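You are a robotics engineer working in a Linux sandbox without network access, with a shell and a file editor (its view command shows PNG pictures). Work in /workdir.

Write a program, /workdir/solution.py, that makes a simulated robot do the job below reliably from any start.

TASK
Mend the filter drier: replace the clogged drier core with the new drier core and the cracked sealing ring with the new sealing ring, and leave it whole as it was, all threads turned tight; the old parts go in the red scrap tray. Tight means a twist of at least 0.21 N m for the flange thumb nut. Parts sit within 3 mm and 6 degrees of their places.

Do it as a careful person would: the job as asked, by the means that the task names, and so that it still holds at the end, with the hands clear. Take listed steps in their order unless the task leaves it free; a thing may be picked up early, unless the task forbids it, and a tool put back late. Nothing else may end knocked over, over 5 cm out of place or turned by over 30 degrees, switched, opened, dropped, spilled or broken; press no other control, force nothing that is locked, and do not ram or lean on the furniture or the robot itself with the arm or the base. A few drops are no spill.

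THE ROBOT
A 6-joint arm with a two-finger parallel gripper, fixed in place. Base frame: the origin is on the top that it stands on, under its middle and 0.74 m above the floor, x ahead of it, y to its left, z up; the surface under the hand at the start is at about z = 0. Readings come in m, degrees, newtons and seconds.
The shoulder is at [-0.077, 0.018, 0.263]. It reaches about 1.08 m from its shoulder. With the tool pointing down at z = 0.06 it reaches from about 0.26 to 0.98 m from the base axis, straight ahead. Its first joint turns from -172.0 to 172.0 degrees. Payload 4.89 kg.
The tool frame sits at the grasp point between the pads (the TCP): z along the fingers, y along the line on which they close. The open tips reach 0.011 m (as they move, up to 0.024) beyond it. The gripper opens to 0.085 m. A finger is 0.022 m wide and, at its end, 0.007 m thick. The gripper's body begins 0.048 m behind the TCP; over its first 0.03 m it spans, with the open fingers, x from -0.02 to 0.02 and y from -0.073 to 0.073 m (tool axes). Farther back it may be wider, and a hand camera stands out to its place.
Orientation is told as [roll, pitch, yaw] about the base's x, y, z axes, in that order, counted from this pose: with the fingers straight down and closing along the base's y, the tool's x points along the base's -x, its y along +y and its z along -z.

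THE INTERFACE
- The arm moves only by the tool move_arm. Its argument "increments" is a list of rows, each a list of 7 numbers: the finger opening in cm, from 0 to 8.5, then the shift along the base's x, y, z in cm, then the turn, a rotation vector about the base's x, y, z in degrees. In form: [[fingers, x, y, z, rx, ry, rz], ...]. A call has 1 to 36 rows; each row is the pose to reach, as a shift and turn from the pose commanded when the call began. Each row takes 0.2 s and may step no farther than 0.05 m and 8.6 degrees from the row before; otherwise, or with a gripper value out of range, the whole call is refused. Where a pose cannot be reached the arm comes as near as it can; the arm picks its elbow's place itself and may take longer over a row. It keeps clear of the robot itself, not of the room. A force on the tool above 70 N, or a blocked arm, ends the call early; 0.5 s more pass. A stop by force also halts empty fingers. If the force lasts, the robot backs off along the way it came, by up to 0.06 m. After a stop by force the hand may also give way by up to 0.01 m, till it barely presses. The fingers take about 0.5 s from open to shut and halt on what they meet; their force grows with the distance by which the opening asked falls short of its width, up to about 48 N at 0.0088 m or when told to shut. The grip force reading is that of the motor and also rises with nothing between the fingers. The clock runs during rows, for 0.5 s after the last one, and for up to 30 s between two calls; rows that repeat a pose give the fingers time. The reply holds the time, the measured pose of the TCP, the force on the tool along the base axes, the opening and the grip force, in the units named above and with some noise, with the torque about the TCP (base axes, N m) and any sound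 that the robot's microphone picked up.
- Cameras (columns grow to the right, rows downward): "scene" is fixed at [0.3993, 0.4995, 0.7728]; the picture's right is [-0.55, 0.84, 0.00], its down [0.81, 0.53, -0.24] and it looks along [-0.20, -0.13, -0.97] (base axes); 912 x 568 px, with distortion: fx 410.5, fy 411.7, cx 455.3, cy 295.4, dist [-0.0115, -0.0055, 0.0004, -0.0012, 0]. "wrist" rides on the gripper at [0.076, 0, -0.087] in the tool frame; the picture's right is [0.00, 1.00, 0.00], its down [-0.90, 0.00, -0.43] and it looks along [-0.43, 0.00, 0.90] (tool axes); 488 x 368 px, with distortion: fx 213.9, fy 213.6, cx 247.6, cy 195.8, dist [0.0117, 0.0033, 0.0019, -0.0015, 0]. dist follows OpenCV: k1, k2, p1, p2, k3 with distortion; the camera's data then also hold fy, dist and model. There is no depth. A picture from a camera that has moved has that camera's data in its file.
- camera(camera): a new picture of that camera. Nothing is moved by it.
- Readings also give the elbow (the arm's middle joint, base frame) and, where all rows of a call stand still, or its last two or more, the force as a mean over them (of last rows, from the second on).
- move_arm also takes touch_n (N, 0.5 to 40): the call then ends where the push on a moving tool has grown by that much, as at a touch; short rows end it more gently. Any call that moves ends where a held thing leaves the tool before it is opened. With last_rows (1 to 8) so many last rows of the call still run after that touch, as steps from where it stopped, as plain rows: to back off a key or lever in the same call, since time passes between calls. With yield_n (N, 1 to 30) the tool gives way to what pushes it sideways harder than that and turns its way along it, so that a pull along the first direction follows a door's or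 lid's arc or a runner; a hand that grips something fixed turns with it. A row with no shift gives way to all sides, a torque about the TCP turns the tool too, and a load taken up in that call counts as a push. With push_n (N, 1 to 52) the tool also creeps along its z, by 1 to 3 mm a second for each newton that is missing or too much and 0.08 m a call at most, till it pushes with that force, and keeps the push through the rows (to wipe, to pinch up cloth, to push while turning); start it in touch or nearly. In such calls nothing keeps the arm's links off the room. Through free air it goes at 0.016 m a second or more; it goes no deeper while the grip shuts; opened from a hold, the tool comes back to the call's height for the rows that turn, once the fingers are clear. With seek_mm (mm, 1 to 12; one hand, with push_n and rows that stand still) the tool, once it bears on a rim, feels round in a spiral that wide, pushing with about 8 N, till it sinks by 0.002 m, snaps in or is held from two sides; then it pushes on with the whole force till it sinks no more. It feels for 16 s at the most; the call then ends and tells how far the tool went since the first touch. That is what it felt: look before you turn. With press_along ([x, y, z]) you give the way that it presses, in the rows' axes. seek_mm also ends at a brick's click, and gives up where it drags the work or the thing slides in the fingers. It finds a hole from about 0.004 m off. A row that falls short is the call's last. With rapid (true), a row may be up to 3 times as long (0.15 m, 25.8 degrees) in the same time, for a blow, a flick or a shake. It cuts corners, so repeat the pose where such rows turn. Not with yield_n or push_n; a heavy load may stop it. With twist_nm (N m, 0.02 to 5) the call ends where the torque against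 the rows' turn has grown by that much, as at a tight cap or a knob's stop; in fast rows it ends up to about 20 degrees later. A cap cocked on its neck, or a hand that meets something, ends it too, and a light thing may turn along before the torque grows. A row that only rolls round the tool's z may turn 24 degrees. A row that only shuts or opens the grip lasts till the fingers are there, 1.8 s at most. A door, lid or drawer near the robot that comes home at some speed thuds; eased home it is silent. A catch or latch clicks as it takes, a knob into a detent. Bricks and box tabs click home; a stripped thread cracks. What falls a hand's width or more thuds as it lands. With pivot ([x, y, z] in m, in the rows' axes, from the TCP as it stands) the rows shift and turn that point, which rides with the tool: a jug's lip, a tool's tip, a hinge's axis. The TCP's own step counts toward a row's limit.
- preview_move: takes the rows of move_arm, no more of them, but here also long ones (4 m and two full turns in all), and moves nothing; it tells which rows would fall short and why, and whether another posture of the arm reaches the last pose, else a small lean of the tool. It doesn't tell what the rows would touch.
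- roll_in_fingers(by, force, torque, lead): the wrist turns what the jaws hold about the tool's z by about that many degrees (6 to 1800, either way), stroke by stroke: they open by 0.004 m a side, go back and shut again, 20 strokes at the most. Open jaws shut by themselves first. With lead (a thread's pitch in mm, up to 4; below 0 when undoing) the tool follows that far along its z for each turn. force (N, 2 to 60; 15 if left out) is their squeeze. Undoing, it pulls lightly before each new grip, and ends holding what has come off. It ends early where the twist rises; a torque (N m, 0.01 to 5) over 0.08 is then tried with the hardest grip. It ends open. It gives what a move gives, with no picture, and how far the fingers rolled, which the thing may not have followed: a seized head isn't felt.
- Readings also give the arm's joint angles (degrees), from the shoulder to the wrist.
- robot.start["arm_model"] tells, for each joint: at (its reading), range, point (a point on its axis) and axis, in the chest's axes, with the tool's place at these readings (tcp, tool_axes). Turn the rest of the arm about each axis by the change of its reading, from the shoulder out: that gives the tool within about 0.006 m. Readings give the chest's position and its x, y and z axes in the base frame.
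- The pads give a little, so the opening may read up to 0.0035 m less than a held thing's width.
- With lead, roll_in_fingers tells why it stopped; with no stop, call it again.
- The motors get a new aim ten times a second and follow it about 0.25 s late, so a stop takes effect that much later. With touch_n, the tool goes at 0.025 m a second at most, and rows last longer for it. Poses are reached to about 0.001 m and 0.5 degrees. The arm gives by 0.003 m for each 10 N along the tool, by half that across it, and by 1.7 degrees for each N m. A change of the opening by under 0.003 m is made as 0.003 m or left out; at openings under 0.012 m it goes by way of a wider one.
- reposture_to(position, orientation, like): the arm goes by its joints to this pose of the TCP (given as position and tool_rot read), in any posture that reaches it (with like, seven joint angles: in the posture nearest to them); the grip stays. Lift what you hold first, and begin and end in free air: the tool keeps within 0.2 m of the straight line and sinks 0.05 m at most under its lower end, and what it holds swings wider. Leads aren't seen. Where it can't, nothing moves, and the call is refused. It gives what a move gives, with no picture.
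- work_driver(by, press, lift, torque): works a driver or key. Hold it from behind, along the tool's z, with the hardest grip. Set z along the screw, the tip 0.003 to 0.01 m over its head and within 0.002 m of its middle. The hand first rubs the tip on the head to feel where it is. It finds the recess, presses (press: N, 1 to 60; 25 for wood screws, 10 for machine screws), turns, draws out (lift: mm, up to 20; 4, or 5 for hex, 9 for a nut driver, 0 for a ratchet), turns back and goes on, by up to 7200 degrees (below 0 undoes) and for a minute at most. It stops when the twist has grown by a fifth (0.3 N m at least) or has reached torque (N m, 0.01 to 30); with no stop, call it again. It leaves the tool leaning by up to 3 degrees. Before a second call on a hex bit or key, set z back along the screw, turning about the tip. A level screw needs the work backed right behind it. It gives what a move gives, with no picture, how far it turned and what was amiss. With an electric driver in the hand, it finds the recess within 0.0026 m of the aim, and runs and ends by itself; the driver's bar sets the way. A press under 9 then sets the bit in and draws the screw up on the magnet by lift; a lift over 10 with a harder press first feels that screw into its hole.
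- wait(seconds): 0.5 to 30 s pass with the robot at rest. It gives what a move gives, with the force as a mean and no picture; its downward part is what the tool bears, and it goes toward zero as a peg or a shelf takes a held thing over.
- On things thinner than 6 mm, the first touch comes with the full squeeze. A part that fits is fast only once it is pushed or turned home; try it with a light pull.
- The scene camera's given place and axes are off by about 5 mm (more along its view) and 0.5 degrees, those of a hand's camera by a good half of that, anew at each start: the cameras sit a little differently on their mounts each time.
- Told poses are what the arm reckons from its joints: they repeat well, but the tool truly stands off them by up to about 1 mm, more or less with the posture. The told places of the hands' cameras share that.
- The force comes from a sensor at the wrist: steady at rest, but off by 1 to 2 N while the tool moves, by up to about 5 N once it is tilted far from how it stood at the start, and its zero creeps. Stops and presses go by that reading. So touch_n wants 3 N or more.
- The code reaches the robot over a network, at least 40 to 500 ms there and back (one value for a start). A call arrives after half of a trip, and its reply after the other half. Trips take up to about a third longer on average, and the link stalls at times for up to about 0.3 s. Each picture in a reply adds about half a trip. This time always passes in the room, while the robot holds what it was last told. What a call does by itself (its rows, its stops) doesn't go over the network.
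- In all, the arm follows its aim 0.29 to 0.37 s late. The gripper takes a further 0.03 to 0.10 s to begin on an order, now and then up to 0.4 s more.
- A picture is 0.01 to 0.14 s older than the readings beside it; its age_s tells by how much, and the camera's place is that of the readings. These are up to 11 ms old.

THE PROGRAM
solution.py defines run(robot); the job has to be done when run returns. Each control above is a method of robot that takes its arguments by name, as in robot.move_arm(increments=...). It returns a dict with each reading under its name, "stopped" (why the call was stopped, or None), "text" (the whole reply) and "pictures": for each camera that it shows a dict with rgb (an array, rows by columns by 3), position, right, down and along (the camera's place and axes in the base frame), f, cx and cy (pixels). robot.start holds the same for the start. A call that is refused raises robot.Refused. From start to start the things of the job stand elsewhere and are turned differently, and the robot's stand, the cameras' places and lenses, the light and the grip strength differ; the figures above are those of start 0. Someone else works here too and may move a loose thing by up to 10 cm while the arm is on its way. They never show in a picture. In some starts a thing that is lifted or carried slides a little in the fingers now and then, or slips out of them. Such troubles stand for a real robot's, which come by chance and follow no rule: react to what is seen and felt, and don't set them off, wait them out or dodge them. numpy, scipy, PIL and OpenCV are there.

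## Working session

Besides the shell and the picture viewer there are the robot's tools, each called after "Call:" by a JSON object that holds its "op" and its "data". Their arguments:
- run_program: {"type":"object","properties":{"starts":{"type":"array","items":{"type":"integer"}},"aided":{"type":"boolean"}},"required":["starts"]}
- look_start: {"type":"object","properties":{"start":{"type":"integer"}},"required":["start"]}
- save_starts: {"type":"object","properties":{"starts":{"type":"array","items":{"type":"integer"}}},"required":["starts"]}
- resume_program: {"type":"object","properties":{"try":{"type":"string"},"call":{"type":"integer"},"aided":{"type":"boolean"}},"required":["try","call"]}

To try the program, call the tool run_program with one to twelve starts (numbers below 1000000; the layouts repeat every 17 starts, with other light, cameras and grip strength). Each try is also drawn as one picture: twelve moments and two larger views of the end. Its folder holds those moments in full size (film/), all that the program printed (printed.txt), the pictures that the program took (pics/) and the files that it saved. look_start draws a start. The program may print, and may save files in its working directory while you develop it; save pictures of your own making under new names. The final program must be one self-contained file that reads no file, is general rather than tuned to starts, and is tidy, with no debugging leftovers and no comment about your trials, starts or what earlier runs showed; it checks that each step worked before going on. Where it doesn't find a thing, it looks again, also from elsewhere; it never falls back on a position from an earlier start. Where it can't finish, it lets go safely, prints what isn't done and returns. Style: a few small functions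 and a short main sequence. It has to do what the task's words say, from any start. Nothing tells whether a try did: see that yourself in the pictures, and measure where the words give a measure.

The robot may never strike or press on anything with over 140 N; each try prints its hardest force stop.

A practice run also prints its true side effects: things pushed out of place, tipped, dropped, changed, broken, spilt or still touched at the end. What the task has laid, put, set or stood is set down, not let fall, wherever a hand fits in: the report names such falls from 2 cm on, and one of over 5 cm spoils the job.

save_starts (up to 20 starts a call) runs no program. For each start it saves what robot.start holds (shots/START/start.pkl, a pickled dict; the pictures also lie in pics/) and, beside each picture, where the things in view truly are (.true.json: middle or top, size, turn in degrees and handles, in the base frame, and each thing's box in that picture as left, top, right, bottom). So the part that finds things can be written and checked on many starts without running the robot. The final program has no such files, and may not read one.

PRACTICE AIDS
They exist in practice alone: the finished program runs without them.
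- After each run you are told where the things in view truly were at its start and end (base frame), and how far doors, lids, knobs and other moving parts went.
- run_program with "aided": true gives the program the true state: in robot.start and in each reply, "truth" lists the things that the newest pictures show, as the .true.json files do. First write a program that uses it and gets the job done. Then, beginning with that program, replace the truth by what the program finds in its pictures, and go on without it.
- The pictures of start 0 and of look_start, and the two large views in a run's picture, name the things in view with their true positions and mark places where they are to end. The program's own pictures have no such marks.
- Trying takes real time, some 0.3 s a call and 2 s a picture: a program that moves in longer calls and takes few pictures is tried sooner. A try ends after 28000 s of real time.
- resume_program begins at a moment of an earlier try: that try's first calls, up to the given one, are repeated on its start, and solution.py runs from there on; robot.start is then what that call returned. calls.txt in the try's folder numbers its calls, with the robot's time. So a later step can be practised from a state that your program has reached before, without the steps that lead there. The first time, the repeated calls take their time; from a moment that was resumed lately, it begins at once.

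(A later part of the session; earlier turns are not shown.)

```bash
cd /workdir && cat src/c_arm.py
```

```text
# ---------------------------------------------------------------- moving

class Arm:
    """The robot, moved to absolute poses: a place, a yaw, and a pitch about the fingers' closing line."""

    CAMERA_BEHIND, SIDEWAYS, ROLL_LIMIT = .076, .127, 172

    def __init__(self, robot):
        self.robot, self.state = robot, robot.start
        self.opening = .085
        self.mount = np.zeros(6)
        self.load, self.side = None, 0.0      # the held part, and its offset along the closing line

    @property
    def position(self):
        return np.array(self.state["position"])

    @property
    def yaw(self):
        joints = self.state["joint angles"]
        return nearest_turn(self.state["tool_rot"][2], joints[0] - joints[-1])

    def neutral_yaw(self, place):
        """The yaw at which the wrist's last joint stands in the middle of its range at this place."""
        return bearing(place - BASE_AXIS) - np.degrees(np.arcsin(self.SIDEWAYS / apart(place, BASE_AXIS)))

    def look(self, camera="wrist"):
        picture = self.robot.camera(camera=camera)["pictures"][camera]
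        return View(picture, self.mount) if camera == "wrist" else View(picture)

    @property
    def gripping(self):
        return self.state["width"] > self.opening + .001 and self.state["gripper_force"] > 8

    def holds(self, part):
        return self.gripping and part.width[0] < self.state["width"] < part.width[1]

    def send(self, rows, **options):
        self.state = self.robot.move_arm(increments=np.array(rows, float).tolist(), **options)
        stopped = self.state["stopped"]
        if self.load and (not self.holds(self.load) or "left the tool" in (stopped or "")):
            raise Slip(f"the {self.load.name} slipped")
        return stopped

    def reach(self, to, yaw=None, pitch=0.0, step=.04, **options):
        """Head straight for a pose; returns why the move was stopped, if it was."""
        yaw = self.yaw if yaw is None else yaw
        if abs(yaw - self.yaw) > 170:
            self.reach((self.position + to) / 2, (yaw + self.yaw) / 2, pitch, step)
        start, shift = np.r_[self.state["tool_rot"][:2], self.yaw], to - self.position
        turn = [0, pitch, yaw] - start
        count = int(np.clip(np.ceil(max(np.linalg.norm(shift) / step, np.linalg.norm(turn) / 8)), 1, 36))
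        share = np.arange(1, count + 1)[:, None] / count
        turns = Rotation.from_euler("xyz", start + share * turn, True) * Rotation.from_euler("xyz", start, True).inv()
        rows = np.c_[np.full(count, 100 * self.opening), 100 * share * shift, turns.as_rotvec(degrees=True)]
        return self.send(rows, **options)

    def move(self, to, yaw=None, pitch=0.0, step=.04, slack=.006, **options):
        if self.reach(to, yaw, pitch, step, **options) or np.linalg.norm(self.position - to) > slack:
            raise Retry(f"the hand did not get to {np.round(to, 3)}")

    def rise(self, z):
        """Go straight up to this height, or as near to it as the arm reaches."""
        if self.position[2] < z - .003:
            self.move(level(self.position, z), slack=.1)

    def settle(self, to, yaw):
        for _ in range(2):
            if np.linalg.norm((self.position - to) * [1, 1, .5]) > .0009 or abs(self.yaw - yaw) > 1:
                self.move(to, yaw)

    def feel(self, z, force=4, step=.005, pitch=0.0):
        """Go slowly up or down to this height; True if something is touched on the way."""
        return bool(self.reach(level(self.position, z), None, pitch, step, touch_n=force))

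    def insert(self, seat_z):
        """Lower the held part till the TCP is at its seat's height, feeling for the way in if need be."""
        self.feel(seat_z - .008, 3, .003)
        if self.position[2] > seat_z + .003:
            self.send([[100 * self.opening, 0, 0, 0, 0, 0, 0]] * 4, push_n=6, seek_mm=4)
        return -.006 < self.position[2] - seat_z < .005

    def fingers(self, opening):
        self.opening = opening = min(opening, .085)
        self.send([[100 * opening, 0, 0, 0, 0, 0, 0]] * 2)

    def grip(self, part, z, side=0.0, pitch=0.0, slack=.004):
        """Lower the open fingers round a part till the TCP is at this height, and take hold."""
        if self.position[2] > z + .002:
            self.feel(z, pitch=pitch)
        if self.position[2] < z + slack:
            self.fingers(part.squeeze)
        if not self.holds(part):
            raise Retry(f"the {part.name} was not gripped")
        self.load, self.side = part, side

    def release(self, opening):
        self.load = None
        self.fingers(opening)

    def strokes(self, turn, count, **options):
        """Turn a thumb nut stroke by stroke: shut, turn, open, turn back."""
        shut = [[0, 0, 0, 0, 0, 0, turn * share] for share in (0, .5, 1, 1)]
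        opened = [[100 * STROKE_OPENING, 0, 0, 0, 0, 0, turn * share] for share in (1, .5, 0, 0)]
        self.opening = STROKE_OPENING
        return self.send((shut + opened) * count, **options)

    def swing(self, place):
        """Rise and go round the base's axis till the hand is in line with the place."""
        self.reach(level(self.position, max(self.position[2], HIGH)))
        start, radius, z = bearing(self.position - BASE_AXIS), apart(self.position, BASE_AXIS), self.position[2]
        end = bearing(place - BASE_AXIS)
        for angle in np.linspace(start, end, int(abs(end - start) / 15) + 2)[1:]:
            self.reach(level(BASE_AXIS + radius * heading(angle), z))


def spare_reach(place):
    """How far a place on the table lies inside the zone where the arm moves freely."""
    return min(.2 - abs(apart(place, BASE_AXIS) - .61), (place - BASE_AXIS) @ heading(5))


def hand_shape(opening, load=None, side=0.0):
    """The hand and its load as upright cylinders: x, y, radius and lowest z, counted from the TCP."""
    half = opening / 2
    finger = [(half + .004, .011, -.024), (half + .018, .016, .016), (half / 2 + .035, .02, .04), (.05, .025, .06)]
    shape = [(0, sign * y, radius, z) for y, radius, z in finger for sign in (1, -1)]
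    shape += [(0, 0, .04, .048), (0, 0, .06, .09), (-Arm.CAMERA_BEHIND, 0, .03, .06)]
    if load:
        shape += [(x, side, radius, -load.grip) for x, radius, _ in part_shape(load)]
    return np.array(shape)


def part_shape(part):
    """A part as upright cylinders: offset along its yaw, radius and height."""
    if part.name == SHELL.name:
        return [(0, .026, part.height), (0, part.radius, .008), (-.05, .02, .008), (.05, .02, .008)]
    return [(0, part.radius, part.height)]


def on_its_side(part):
    """The part as the hand has to reckon with it while it lies."""
    return part._replace(name="lying " + part.name, radius=np.hypot(part.grip - PAD, np.max(OUTLINES[part], 0)[2]),
                         height=2 * part.radius, grip=part.radius + PAD)


def lying_grips(part):
    """Ways to grip a lying part: the hand's turn from its axis, the offsets along and across that, and the span."""
    middle, give = part.height / 2 - (part.grip - PAD), min(.02, .35 * part.height)
    crosswise = [(turn, shift, 0, np.mean(part.width)) for shift in (0, -give, give) for turn in (0, 180)]
    endwise = [(turn, middle, shift, part.height) for shift in (0, -.007, .007) for turn in (90, -90)]
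    return crosswise + endwise * (part is not SHELL)


def hand_over(arm, place, yaw, grip):
    """The TCP's place and yaw for this grip on a part that lies there in that direction."""
    turn, along, across, _ = grip
    neutral = arm.neutral_yaw(place)
    roll = np.clip(nearest_turn(yaw + turn - neutral, 0), 4 - arm.ROLL_LIMIT, arm.ROLL_LIMIT - 4)
    return place + along * heading(yaw) + across * heading(yaw + 90), neutral + roll


class Bench:
    """What stands where round the drier, and the ways and places that this leaves free."""

    def __init__(self, middle, yaw):
        self.middle, self.yaw = middle, yaw
        self.along, self.across = heading(yaw), heading(yaw + 90)
        self.tray = None                               # middle and direction
        self.fixed = [Thing(part, self.seat(part, side), yaw)        # known to be on the drier or in the tray
                      for part, side in ((NUT, -1), (NUT, 1), (SHELL, 0), (OLD_CORE, 0), (OLD_RING, 0))]
        self.loose = []                                # the other parts, as last seen
        self.nut_places = {side: self.seat(NUT, side) for side in (-1, 1)}      # where each was left
        self.turns = {-1: 0.0, 1: 0.0}                 # how far each nut has been undone

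    def at(self, along, across, z=0.0):
        return self.middle + along * self.along + across * self.across + z * UP

    def seat(self, part, side=0):
        return self.at(side * STUD_SPAN, 0, part.seat)

    def on_seat(self, part, side=0):
        """The thing of this kind that sits on or near its seat, if any."""
        things = [thing for thing in self.fixed + self.loose if thing.part is part]
        return next((thing for thing in things if apart(thing.place, self.seat(part, side)) < .02), None)

    def fitted(self, part, side=0):
        return self.on_seat(part, side) in self.fixed

    def scrapped(self, part):
        middle, yaw = self.tray
        offsets = [thing.place - middle for thing in self.loose if thing.part is part]
        seen = any(abs(o @ heading(yaw)) < TRAY_SIZE[0] / 2 and abs(o @ heading(yaw + 90)) < TRAY_SIZE[1] / 2
                   for o in offsets)
        return seen or any(thing.part is part and thing.place[2] == TRAY_FLOOR for thing in self.fixed)

    def forget(self, thing):
        self.fixed = [other for other in self.fixed if other is not thing]
        self.loose = [other for other in self.loose if other is not thing]

    def on_table(self, points):
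        """Whether the points lie in the working area and off the drier."""
        along, across = (points - self.middle) @ self.along, (points - self.middle) @ self.across
        return (abs(along) < .45) & (across > -.4) & (across < .25) & ((abs(along) > .08) | (abs(across) > .045))

    def obstacles(self, skip=None):
        """Upright cylinders (x, y, radius, top) for the drier, the leaflet behind it, the tray and the parts."""
        found = [(self.at(a, 0), .036, STUD_TOP) for a in np.linspace(-.05, .05, 5)]
        found += [(self.at(side * a, 0), radius, BLOCK_TOP) for side in (-1, 1)
                  for a, radius in ((.08, .012), (.095, .009), (.107, .009), (.119, .009))]
        found += [(self.at(a, b), .01, .008) for a in (-.072, .072) for b in (-.033, .033)]
        found += [(self.at(a, b), .04, z) for a in np.linspace(-.18, .18, 10)
                  for b, z in ((.29, .17), (.35, .26), (.41, .38))]
        if self.tray:
            middle, yaw = self.tray
            found += [(middle + .01 * (a * heading(yaw) + b * heading(yaw + 90)), .008,
                       TRAY_RIM if abs(a) == 8 or abs(b) == 6 else TRAY_FLOOR) for a in range(-8, 9) for b in range(-6, 7)]
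        found += [(thing.place + x * heading(thing.yaw), radius, thing.place[2] + top)
                  for thing in self.fixed + self.loose if thing is not skip
                  for x, radius, top in part_shape(on_its_side(thing.part) if thing.lies else thing.part)]
        return np.array([(*place[:2], radius, top) for place, radius, top in found])

    @staticmethod
    def gaps(shape, place, yaw, obstacles):
        """The sideways and the upward gap from each cylinder of the shape to each obstacle."""
        axes = (place + shape[:, :1] * heading(yaw) + shape[:, 1:2] * heading(yaw + 90))[:, None, :2]
        sideways = np.linalg.norm(axes - obstacles[:, :2], axis=2) - shape[:, 2:3] - obstacles[:, 2]
        return sideways, place[2] + shape[:, 3:] - obstacles[:, 3]

    def room(self, shape, place, yaw, obstacles):
        return np.maximum(*self.gaps(shape, place, yaw, obstacles)).min()

    def clear_height(self, shape, start, start_yaw, end, end_yaw):
        """The lowest height of the TCP at which the shape gets from one pose to the other."""
        obstacles, height = self.obstacles(), 0.0
        for share in np.linspace(0, 1, 41):
            place, yaw = level(start + share * (end - start), 0), start_yaw + share * (end_yaw - start_yaw)
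            sideways, upward = self.gaps(shape, place, yaw, obstacles)
            height = max(height, .012 - upward[sideways < .01].min(initial=1))
        return height

    def best_grasp(self, arm, thing, liked_yaw):
        """The TCP's place, its yaw and the part's offset for the roomiest grip near the liked yaw."""
        part, neutral = thing.part, arm.neutral_yaw(thing.place)
        if part.name == SHELL.name:
            return thing.place + part.grip * UP, nearest_turn(thing.yaw, liked_yaw, 180), 0.0
        shape, obstacles = hand_shape(part.opening), self.obstacles(thing)
        yaws = [yaw for yaw in liked_yaw + np.arange(-360, 361, 10) if abs(yaw - neutral) < 165]
        grasps = [(thing.place + part.grip * UP - side * heading(yaw + 90), yaw, side)
                  for yaw in yaws for side in (part.side, -part.side)]
        return max(grasps, key=lambda g: min(self.room(shape, *g[:2], obstacles), .015) - 3e-5 * abs(g[1] - liked_yaw))

    def best_lying_grasp(self, arm, thing, grips):
        """Of these grips on a fallen thing, the first that has room, or the roomiest; with the opening for it."""
        obstacles, z = self.obstacles(thing), on_its_side(thing.part).grip

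        def merit(choice):
            place, yaw = hand_over(arm, thing.place, thing.yaw, choice[0])
            return min(self.room(hand_shape(choice[1]), level(place, z), yaw, obstacles), .004)

        return max(((grip, min(grip[3] + play, .085)) for grip, play in product(grips, (.028, .012))), key=merit)

    def free_place(self, part, near):
        """A place on the table close by, with room for the part and for the hand round it."""
        obstacles = self.obstacles()
        size = max(abs(x) + radius for x, radius, _ in part_shape(part))
        margins = obstacles[:, 2] + size + .4 * np.clip(obstacles[:, 3], part.height, .16)

        def merit(place):
            gap = (np.linalg.norm(obstacles[:, :2] - place[:2], axis=1) - margins).min()
            return min(gap, .02, spare_reach(place)) - .05 * apart(place, near)

        return max((self.at(a, b) for a in np.linspace(-.2, .2, 41) for b in np.linspace(-.22, .2, 43)), key=merit)

    def turning_place(self, arm):
        """A place with room for the hand and the wrist to lean far forward and back."""
        sweep = np.array([(-.09, 0, .085, 0), (0, 0, .085, 0), (.07, 0, .085, 0), (.17, 0, .07, .09),
                          (-.16, 0, .07, .09), (-.24, 0, .07, .09), (-.24, -.12, .07, .09)])
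        obstacles = self.obstacles()
        places = [self.at(a, b) for a in np.linspace(-.2, .2, 21) for b in np.linspace(-.27, .17, 23)]
        return max((place for place in places if spare_reach(place) > .03 and .48 < apart(place, BASE_AXIS) < .68),
                   key=lambda place: self.room(sweep, place, arm.neutral_yaw(place), obstacles))

    def stroke_range(self, arm, side):
        """The yaws between which the hand can turn a nut, with its camera away from the shell."""
        neutral = arm.neutral_yaw(self.at(side * STUD_SPAN, 0))
        inward = nearest_turn(self.yaw + 90 + 90 * side, neutral)
        low, high = max(inward - 37, neutral - arm.ROLL_LIMIT), min(inward + 37, neutral + arm.ROLL_LIMIT)
        stroke = min(46, high - low)
        low = np.clip(inward - stroke / 2, low, high - stroke)
        return low, low + stroke


def travel(arm, bench, to, yaw, slack=.006):
    """Go up and over, no higher than the way needs, then down to a pose, ready to stop at a touch."""
    shape = hand_shape(arm.state["width"], arm.load, arm.side)
    height = bench.clear_height(shape, arm.position, arm.yaw, to, yaw)
    arm.rise(max(height, min(to[2], LOW)))
    over = level(to, max(height, to[2], min(arm.position[2], LOW)))
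    arm.move(over, yaw, slack=max(slack, .06))
    if np.linalg.norm(arm.position - to) > .003:
        arm.move(to, yaw, step=.005, slack=slack, touch_n=8)


def look_from(arm, bench, place, yaw):
    """A view from this pose, or from as near to it as the hand safely gets."""
    lowest = bench.clear_height(hand_shape(arm.opening), place, yaw, place, yaw)
    travel(arm, bench, level(place, max(place[2], lowest)), yaw, slack=.15)
    return arm.look()
```

```bash
cd /workdir && cat src/d_job.py
```

```text
# ---------------------------------------------------------------- finding

def measure_drier(arm, guess):
    """Look the guess over from above; if it is the drier, measure it and the hand camera on its nuts."""
    arm.swing(guess)
    for back in (.08, .03, .12):
        yaw = arm.neutral_yaw(guess) + 90
        arm.move(level(guess + back * heading(yaw), HIGH), yaw)
        view = arm.look()
        flange = spot_flange(view, guess)
        if flange:
            break
        guess = min(spot_driers(view), key=lambda place: apart(place, guess), default=guess)
    else:
        return None
    rough = Bench(flange[0], nearest_turn(flange[1], arm.neutral_yaw(guess), 180))
    pictures = []
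    for across, turn in ((.04, 90), (-.04, 90), (-.04, -90), (.04, -90)):
        arm.move(rough.at(0, across, LOW), rough.yaw + turn)
        pictures.append(arm.look().picture)
    fit = calibrate(pictures, rough.middle, rough.yaw)
    if fit is None:
        return None
    middle, yaw, arm.mount = fit
    return Bench(middle, yaw)


def find_drier(arm):
    for direction in (None, 0, 45, 90, -45, -90):
        if direction is not None:
            lookout = level(.55 * heading(direction), HIGH)
            arm.swing(lookout)
            arm.move(lookout, arm.neutral_yaw(lookout))
        for camera in ("scene", "wrist"):
            for guess in spot_driers(arm.look(camera))[:1]:
                bench = measure_drier(arm, guess)
                if bench:
                    return bench
    raise Trouble("the drier is not to be seen")


def spot_things(view, bench, part):
    """The parts of one kind that stand on the table or have come to rest on their seats."""
    if part is SHELL:
        places = spot_shell(view, bench.middle, .45, bench.on_table)
        if Plan(view, bench.at(0, 0, .15), .01, .002).colour("blue").mean() > .3:
            places = places or [bench.seat(SHELL)]
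    else:
        places = [place for place in spot_parts(view, part, bench.middle, .45) if bench.on_table(place)]
        for side in (-1, 1) if part is NUT else (0,):
            places += spot_parts(view, part, bench.seat(part, side), .016, part.seat)
    return [Thing(part, place, bench.yaw) for place in places]


def spot_fallen(views, bench, part, others):
    """The part of this kind that has dropped onto the drier's block or lies on its side, if one is seen."""
    def clear(points):
        gaps = [apart(points, other.place) - other.part.radius - .006 for other in others if other.part is not SHELL]
        return np.min([apart(points, bench.middle) - .03, *gaps], 0) > 0

    for view in views if part is not SHELL else []:
        for place in filter(clear, spot_parts(view, part, bench.middle, .11, BLOCK_TOP)):
            return [Thing(part, place, bench.yaw)]
    matches = [spot_lying(view, part, bench.middle, .45, lambda points: bench.on_table(points) & clear(points))
               for view in views if part in OUTLINES]
    return [Thing(part, *pose, True) for score, *pose in sorted(matches, key=lambda match: -match[0])[:1] if score > 1.3]


def survey(arm, bench):
    """Find the tray and the loose parts afresh, from further places while some are missing."""
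    turn = 90 if arm.yaw > bench.yaw else -90
    missing, tray, seen, views = ALL_PARTS - Counter(thing.part for thing in bench.fixed), None, [], []
    for along, across, turn in ((0, -turn / 3000, turn), (0, turn / 3000, -turn),
                                (-.16, 0, -turn), (.16, 0, -turn), (0, -.15, 90)):
        views.append(look_from(arm, bench, bench.at(along, across, .33), bench.yaw + turn))
        tray = tray or spot_tray(views[-1], bench.middle, .4)
        for part in +missing:
            for thing in spot_things(views[-1], bench, part):
                known = [other.place for other in bench.fixed + seen if other.part is part]
                if missing[part] and all(apart(thing.place, place) > .025 for place in known):
                    seen.append(thing)
                    missing[part] -= 1
        if tray and not +missing:
            break
    for part in missing.elements():
        seen += spot_fallen(views, bench, part, bench.fixed + seen)
    bench.tray, bench.loose = tray, seen
    if not tray:
        raise Trouble("the scrap tray is not to be seen")


# ---------------------------------------------------------------- picking up and putting down

def loose_one(bench, part):
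    for thing in bench.loose:
        if thing.part is part:
            return thing
    raise Retry(f"the {part.name} is not to be seen")


def look_closer(arm, bench, thing, liked_yaw):
    """Hover over a loose thing and measure it; False if it does not stand there."""
    part = thing.part
    for _ in range(4):
        place, yaw, _ = bench.best_grasp(arm, thing, liked_yaw)
        before = thing.place
        if part is SHELL:
            view = look_from(arm, bench, level(place + arm.CAMERA_BEHIND * heading(yaw), LOW), yaw)
            poses, rough = shell_poses(view, before), spot_shell(view, before, .1, bench.on_table)
        else:
            view = look_from(arm, bench, level(place, before[2] + part.height + .075), yaw)
            poses, rough = [(found, thing.yaw) for found in spot_parts(view, part, before, .05, before[2])], []
        found = poses or [(guess, thing.yaw) for guess in rough] or [(before, thing.yaw)]
        thing.place, thing.yaw = min(found, key=lambda pose: apart(pose[0], before))
        if apart(thing.place, before) < .008:
            break
    return bool(poses) and (part is not NUT or right_way_up(view, thing.place))


def still_there(view, thing, yaw):
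    mark, radii = thing.place + thing.part.height * UP, (thing.part.radius, thing.part.bore)
    if thing.part is SHELL:
        mark, radii = thing.place - STUD_SPAN * heading(yaw) + .006 * UP, FLANGE_EYE
    seen, fit = circle(view, mark, radii, .006)
    return fit > .14 and apart(seen, mark) < .0025


def quarter_turn(arm, part, place):
    """Grip a lying part with the hand leaning forward, lean back to stand it up, and let go."""
    yaw, hold = arm.neutral_yaw(place), part.grip - PAD
    arm.fingers(part.opening + .012)

    def tcp(z, pitch):
        return level(place, z) + PAD * leaning(yaw, pitch)

    arm.move(tcp(part.radius + .06, 0), yaw)
    arm.move(tcp(part.radius + .06, 50), yaw, 50)
    arm.grip(part, tcp(part.radius, 50)[2], pitch=50, slack=.012)
    for pitch in (50, 0, -35):
        arm.move(tcp(np.hypot(hold, part.radius) + .008, pitch), yaw, pitch)
    arm.feel(tcp(hold - .004, -35)[2], 3, .003, -35)
    arm.release(part.opening + .008)
    arm.move(arm.position + (part.height - hold + .03) * UP, yaw, -35)
    arm.move(arm.position, yaw)


def look_down_on(arm, bench, thing):
    """Measure a thing that does not stand as it should; returns how many quarter turns will right it."""
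    part, yaw = thing.part, arm.neutral_yaw(thing.place)
    for _ in range(2):
        view = look_from(arm, bench, level(thing.place + arm.CAMERA_BEHIND * heading(yaw), .07 + 1.5 * part.height), yaw)
        upside_down = spot_parts(view, NUT, thing.place, .02) if part is NUT else []
        score, *pose = spot_lying(view, part, thing.place, .05, bench.on_table)
        if not upside_down and score < 1.3:
            raise Retry(f"the {part.name} is not where it was")
        thing.place, thing.yaw = (upside_down[0], yaw) if upside_down else pose
    return 2 if upside_down else 1


def stand_up(arm, bench, thing):
    """Take a fallen thing to where there is room, lay it out in line with the arm and turn it upright."""
    part, quarters = thing.part, look_down_on(arm, bench, thing)
    grips = lying_grips(part) if quarters == 1 else [(turn, 0, 0, 2 * part.radius) for turn in range(0, 360, 30)]
    grip, opening = bench.best_lying_grasp(arm, thing, grips)
    held = on_its_side(part) if quarters == 1 else part
    place, yaw = hand_over(arm, thing.place, thing.yaw, grip)
    arm.fingers(opening)
    travel(arm, bench, level(place, held.height + .04), yaw)
    arm.grip(held._replace(opening=opening, width=(grip[3] - .005, grip[3] + .005)), held.grip, slack=.015)
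    arm.load = arm.load._replace(grip=arm.position[2])
    bench.forget(thing)
    draw_off(arm, arm.position[2] + .03, 15)
    place = bench.turning_place(arm)
    over, yaw = hand_over(arm, place, arm.neutral_yaw(place), grip)
    travel(arm, bench, level(over, arm.load.grip + .018), yaw)
    set_down(arm)
    for quarter in range(quarters):
        quarter_turn(arm, part, place + .008 * quarter * heading(arm.neutral_yaw(place)))


def pick_up(arm, bench, thing, liked_yaw):
    """Measure a loose thing from close by and grip it; one that has fallen over is stood up first."""
    part = thing.part
    arm.fingers(part.opening)
    if thing.lies or not look_closer(arm, bench, thing, liked_yaw):
        if part not in OUTLINES:
            raise Retry(f"the {part.name} is not where it was")
        stand_up(arm, bench, thing)
        raise Retry(f"the {part.name} had to be stood up")
    place, yaw, side = bench.best_grasp(arm, thing, liked_yaw)
    above = level(place, thing.place[2] + part.height + .04)
    travel(arm, bench, above, yaw)
    arm.settle(above, yaw)
    if not still_there(arm.look(), thing, yaw):
        raise Retry(f"the {part.name} has moved")
    arm.grip(part, place[2], side)
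    bench.forget(thing)


def grip_on_drier(arm, bench, thing, part, z, yaw):
    """Come down round a thing on the drier and grip it as that part, with the TCP at this height."""
    arm.fingers(part.opening)
    above = level(thing.place, max(part.seat + part.height + .025, z + .02))
    travel(arm, bench, above, yaw)
    arm.settle(above, yaw)
    arm.grip(part, z)
    bench.forget(thing)


def take(arm, bench, part):
    """Grip a core or the shell, be it on the drier or on the table."""
    thing = bench.on_seat(part)
    if thing:
        grip_on_drier(arm, bench, thing, part, part.seat + part.grip, bench.yaw)
    else:
        pick_up(arm, bench, loose_one(bench, part), bench.yaw)


def draw_off(arm, z, force):
    """Lift the held part off its seat, but do not force it."""
    part = arm.load
    if arm.feel(z, force):
        arm.release(part.opening)
        raise Retry(f"the {part.name} does not come off")


def set_down(arm, floor=0.0):
    """Lower the held part till it stands on the floor below, let go and rise."""
    part = arm.load
    arm.feel(floor + part.grip - .004 - .008 * (part.height > .01), 3, .003)
    arm.release(part.opening)
    arm.move(level(arm.position, floor + part.height + .05))


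def park(arm, bench):
    """Stand the held part on a free place of the table."""
    part = arm.load
    place = bench.free_place(part, arm.position)
    yaw = bench.best_grasp(arm, Thing(part, place, bench.yaw), arm.yaw)[1]
    travel(arm, bench, level(place - arm.side * heading(yaw + 90), part.grip + .018), yaw)
    set_down(arm)
    bench.loose.append(Thing(part, place, yaw))
    return place


def let_go(arm, bench):
    """Leave the hand empty and clear, without dropping what it still holds."""
    if arm.load and arm.gripping:
        arm.load = arm.load._replace(width=(0, .085))
        try:
            park(arm, bench)
        except Slip:
            pass
    arm.release(max(arm.opening, arm.state["width"] + .008 * arm.gripping))
    arm.rise(LOW)
    arm.fingers(.06)


def scrap(arm, bench, part):
    """Set the held part down in the tray: the core at its far end, the ring at the end that the core leaves free."""
    cores = [thing.place for thing in bench.fixed + bench.loose if thing.part is OLD_CORE]
    for _ in range(3):
        middle, yaw = bench.tray
        ends = middle + .035 * heading(yaw), middle - .035 * heading(yaw)
        place = max(ends, key=lambda end: apart(end, cores[0] if cores else bench.middle))
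        travel(arm, bench, level(place - arm.side * heading(arm.yaw + 90), TRAY_RIM + part.grip + .03), arm.yaw)
        bench.tray = spot_tray(arm.look(), middle, .12) or bench.tray
        if apart(bench.tray[0], middle) < .015:
            break
    set_down(arm, TRAY_FLOOR)
    bench.fixed.append(Thing(part, level(place, TRAY_FLOOR), bench.yaw))


def seen_home(arm, bench, part):
    """Look whether a ring or a core sits right in its seat."""
    arm.move(bench.at(0, 0, part.seat + part.height + .066), bench.yaw)
    arm.fingers(.065)
    places = spot_parts(arm.look(), part, bench.middle, .02, part.seat)
    return bool(places) and apart(places[0], bench.middle) < .0025


# ---------------------------------------------------------------- the steps

def take_nut_off(arm, bench, side):
    stud, nut = bench.seat(NUT, side), bench.on_seat(NUT, side)
    low, high = bench.stroke_range(arm, side)
    arm.fingers(STROKE_OPENING)
    travel(arm, bench, level(stud, .12), low)
    arm.settle(level(stud, .1), low)
    while bench.turns[side] < THREAD_TURNS + 3:
        place = level(stud, NUT_GRIP + .004 * min(bench.turns[side] / 5, 1))
        if arm.position[2] > place[2] + .005 and arm.feel(place[2]):
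            raise Retry("the fingers did not get round the nut")
        arm.settle(place, low)
        if bench.turns[side] > THREAD_TURNS + .2:
            arm.grip(NUT, place[2])
            bench.forget(nut)
            arm.move(arm.position, (low + high) / 2)
            if not arm.feel(STUD_TOP + NUT.grip + .006, 6, .002):
                arm.move(level(bench.at(side * .1, 0), arm.position[2]))
                bench.nut_places[side] = park(arm, bench)
                return
            bench.fixed.append(nut)
            arm.release(STROKE_OPENING)
            arm.move(place, low)
        if arm.strokes(high - low, 4):
            raise Retry("a stroke on the nut was blocked")
        bench.turns[side] += 4 * min(high - low, 45) / 360
    raise Trouble("the nut does not come off")


def take_shell_off(arm, bench):
    take(arm, bench, SHELL)
    draw_off(arm, STUD_TOP + SHELL.grip + .004, 25)
    arm.move(level(arm.position, OLD_CORE.seat + OLD_CORE.height + SHELL.grip + .012), step=.02)
    park(arm, bench)


def scrap_core(arm, bench):
    take(arm, bench, OLD_CORE)
    if arm.position[2] > OLD_CORE.seat + OLD_CORE.grip / 2:
        draw_off(arm, STUD_TOP + OLD_CORE.grip + .012, 38)
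    scrap(arm, bench, OLD_CORE)


def scrap_ring(arm, bench):
    ring = bench.on_seat(OLD_RING)
    if ring:
        grip_on_drier(arm, bench, ring, SQUASHED_RING, OLD_RING.seat + .021, bench.yaw)
        arm.move(level(arm.position, STUD_TOP + SQUASHED_RING.grip + .012), step=.005)
    else:
        pick_up(arm, bench, loose_one(bench, OLD_RING), bench.yaw)
    scrap(arm, bench, OLD_RING)


def fit_ring(arm, bench):
    ring = bench.on_seat(NEW_RING)
    if ring:
        for yaw in (bench.yaw + 90, bench.yaw):              # a pinch each way centres it, and it drops home
            arm.fingers(.08)
            travel(arm, bench, bench.at(0, 0, .09), yaw)
            arm.feel(NEW_RING.seat + .023)
            arm.fingers(2 * NEW_RING.radius)
            arm.fingers(.065)
        bench.forget(ring)
    else:
        pick_up(arm, bench, loose_one(bench, NEW_RING), bench.yaw)
        above = bench.at(0, -.96 * arm.side, STUD_TOP + NEW_RING.grip + .006)
        travel(arm, bench, above, bench.yaw)
        arm.settle(above, bench.yaw)
        arm.feel(.075, 3, .002)
        arm.release(.014)
        arm.move(level(arm.position, .11))
    if not seen_home(arm, bench, NEW_RING):
        raise Retry("the new ring is not in its seat")
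    bench.fixed.append(Thing(NEW_RING, bench.seat(NEW_RING), bench.yaw))


def fit_core(arm, bench):
    take(arm, bench, NEW_CORE)
    above = bench.at(0, 0, STUD_TOP + NEW_CORE.grip + .01)
    travel(arm, bench, above, bench.yaw)
    arm.settle(above, bench.yaw)
    top = arm.position + (NEW_CORE.height - NEW_CORE.grip) * UP
    if apart(circle(arm.look(), top, (NEW_CORE.radius, NEW_CORE.bore), .015)[0], top) > .0035:
        raise Slip("the new core has shifted in the fingers")
    if not arm.insert(NEW_CORE.seat + NEW_CORE.grip):
        raise Retry("the new core does not go onto its spigot")
    arm.release(NEW_CORE.opening)
    if not seen_home(arm, bench, NEW_CORE):
        raise Retry("the new core is not in its seat")
    bench.fixed.append(Thing(NEW_CORE, bench.seat(NEW_CORE), bench.yaw))


def fit_shell(arm, bench):
    take(arm, bench, SHELL)
    above = bench.at(0, 0, NEW_CORE.seat + NEW_CORE.height + SHELL.grip + .008)
    travel(arm, bench, above, bench.yaw)
    arm.settle(above, bench.yaw)
    arm.feel(STUD_TOP + SHELL.grip + .004)
    if not arm.insert(SHELL.seat + SHELL.grip):
        raise Retry("the shell does not go onto its studs")
    arm.release(SHELL.opening)
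    bench.fixed.append(Thing(SHELL, bench.seat(SHELL), bench.yaw))


def tighten(arm, stud, low, high):
    """Inch a seated nut on till the wrist feels the full twist; True if it is tight."""
    arm.fingers(STROKE_OPENING)
    arm.settle(level(stud, NUT_GRIP), arm.yaw if arm.yaw > low + 20 else min(arm.yaw + 45, high))
    zero, twist = arm.state["ft_torque"][2], 0.0
    arm.fingers(0)
    while twist < TIGHT and arm.yaw > low + 1:
        arm.send([[0, 0, 0, 0, 0, 0, -2.5]])
        twist = max(twist, arm.state["ft_torque"][2] - zero)
    arm.fingers(STROKE_OPENING)
    return twist > .8 * TIGHT


def fit_nut(arm, bench, side):
    stud, places = bench.seat(NUT, side), bench.nut_places
    low, high = bench.stroke_range(arm, side)
    nut = bench.on_seat(NUT, side)
    if nut:
        grip_on_drier(arm, bench, nut, NUT, NUT_GRIP + .004, high)
    else:
        nuts = [thing for thing in bench.loose if thing.part is NUT] or [loose_one(bench, NUT)]
        pick_up(arm, bench, min(nuts, key=lambda n: apart(n.place, places[side]) - apart(n.place, places[-side])), high)
        travel(arm, bench, bench.at(side * .1, 0, STUD_TOP + NUT.grip + .006), high)
    arm.settle(level(stud, STUD_TOP + NUT.grip + .006), high)
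    if not arm.insert(NUT_GRIP + .004):
        raise Retry("the nut does not go onto its stud")
    arm.load = None
    arm.strokes(low - high, 1)
    for turns in np.arange(0, THREAD_TURNS + 3, 4 * min(high - low, 45) / 360):
        arm.settle(level(stud, NUT_GRIP + .004 * max(1 - turns / 4, 0)), high)
        if arm.strokes(low - high, 4, twist_nm=.15) and tighten(arm, stud, low, high):
            break
    else:
        raise Trouble("the nut does not get tight")
    if turns < THREAD_TURNS - 2:
        raise Trouble("the nut binds before it is down")
    bench.fixed.append(Thing(NUT, stud, bench.yaw))


STEPS = [
    ("take the near nut off", partial(take_nut_off, side=-1), lambda bench: not bench.on_seat(NUT, -1)),
    ("take the far nut off", partial(take_nut_off, side=1), lambda bench: not bench.on_seat(NUT, 1)),
    ("take the shell off", take_shell_off, lambda bench: not bench.on_seat(SHELL)),
    ("scrap the clogged core", scrap_core, lambda bench: bench.scrapped(OLD_CORE)),
    ("scrap the cracked ring", scrap_ring, lambda bench: bench.scrapped(OLD_RING)),
    ("fit the new ring", fit_ring, lambda bench: bench.fitted(NEW_RING)),
    ("fit the new core", fit_core, lambda bench: bench.fitted(NEW_CORE)),
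    ("fit the shell", fit_shell, lambda bench: bench.fitted(SHELL)),
    ("tighten the far nut", partial(fit_nut, side=1), lambda bench: bench.fitted(NUT, 1)),
    ("tighten the near nut", partial(fit_nut, side=-1), lambda bench: bench.fitted(NUT, -1)),
]


def carry_out(arm, bench, action, is_done):
    """Do one step and look the bench over; after a mishap the step is taken up again."""
    for _ in range(TRIES):
        try:
            action(arm, bench)
        except Retry as mishap:
            print(f"Trying again: {mishap}.")
            let_go(arm, bench)
        survey(arm, bench)
        if is_done(bench):
            return
    raise Trouble("it went wrong at every try")


def run(robot):
    arm, bench, steps = Arm(robot), None, list(STEPS)
    try:
        bench = find_drier(arm)
        survey(arm, bench)
        while steps:
            carry_out(arm, bench, *steps[0][1:])
            steps.pop(0)
        print("Done: the drier is mended and the old parts are in the scrap tray.")
    except (Trouble, robot.Refused) as trouble:
        print(f"Not done ({trouble}): " + ", ".join(step[0] for step in steps) + ".")
    if bench:
        try:
            let_go(arm, bench)
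        except (Trouble, robot.Refused) as trouble:
            print(f"Not clear of the work: {trouble}.")
```

```bash
cd /workdir && cat dev/p4.py && cat dev/build.sh && dev/build.sh dev/p4.py && python3 -m pyflakes solution.py; wc -l solution.py
```

```text
SL={'load':None,'left':1e9,'n':0,'rng':None,'done':Counter()}
CHANCE={'thumb nut':.4,'shell':.35,'new core':.5,'clogged core':.5,'new ring':.5,'cracked ring':.4}
_send=Arm.send
def send(self,rows,**options):
    rows=np.array(rows,float)
    if SL['rng'] is None and self.mount.any(): SL['rng']=np.random.default_rng(int(abs(self.mount[0])*1e7))
    if not self.load: SL['load']=None
    elif SL['load'] is None:
        SL['load']=self.load; n=self.load.name; SL['z']=self.position[2]
        SL['left']=SL['rng'].integers(0,16) if SL['rng'].random()<CHANCE.get(n,0) and SL['done'][n]<1+(n=='thumb nut') and SL['n']<4 else 1e9
    if self.load and np.abs(rows[:,1:4]).max()>.3 and SL['left']<1e8:
        up=self.position[2]+rows[:,3]/100>SL['z']+.012
        for k in range(len(rows)):
            if up[k]:
                SL['left']-=1
                if SL['left']<0:
                    rows[k:,0]=100*self.state['width']+.9; SL['left']=1e9; SL['n']+=1; SL['done'][self.load.name]+=1
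                    rows=rows[:k+3]
                    log('!!! dropping',self.load.name,'at',np.round(self.position*1000+rows[k,1:4]*10)); break
    return _send(self,rows,**options)
Arm.send=send
#!/bin/bash
cd /workdir; cat src/a_head.py src/b_see.py src/c_arm.py src/d_job.py > dev/prog.py
if [ "$1" = final ]; then cp dev/prog.py solution.py; else cat dev/prog.py dev/spy.py $@ > solution.py; fi
python3 -c "import ast;ast.parse(open('/workdir/solution.py').read())"; python3 -m pyflakes dev/prog.py 2>/dev/null; wc -l dev/prog.py
1091 dev/prog.py
1164 solution.py
python3.13: No module named pyflakes
```

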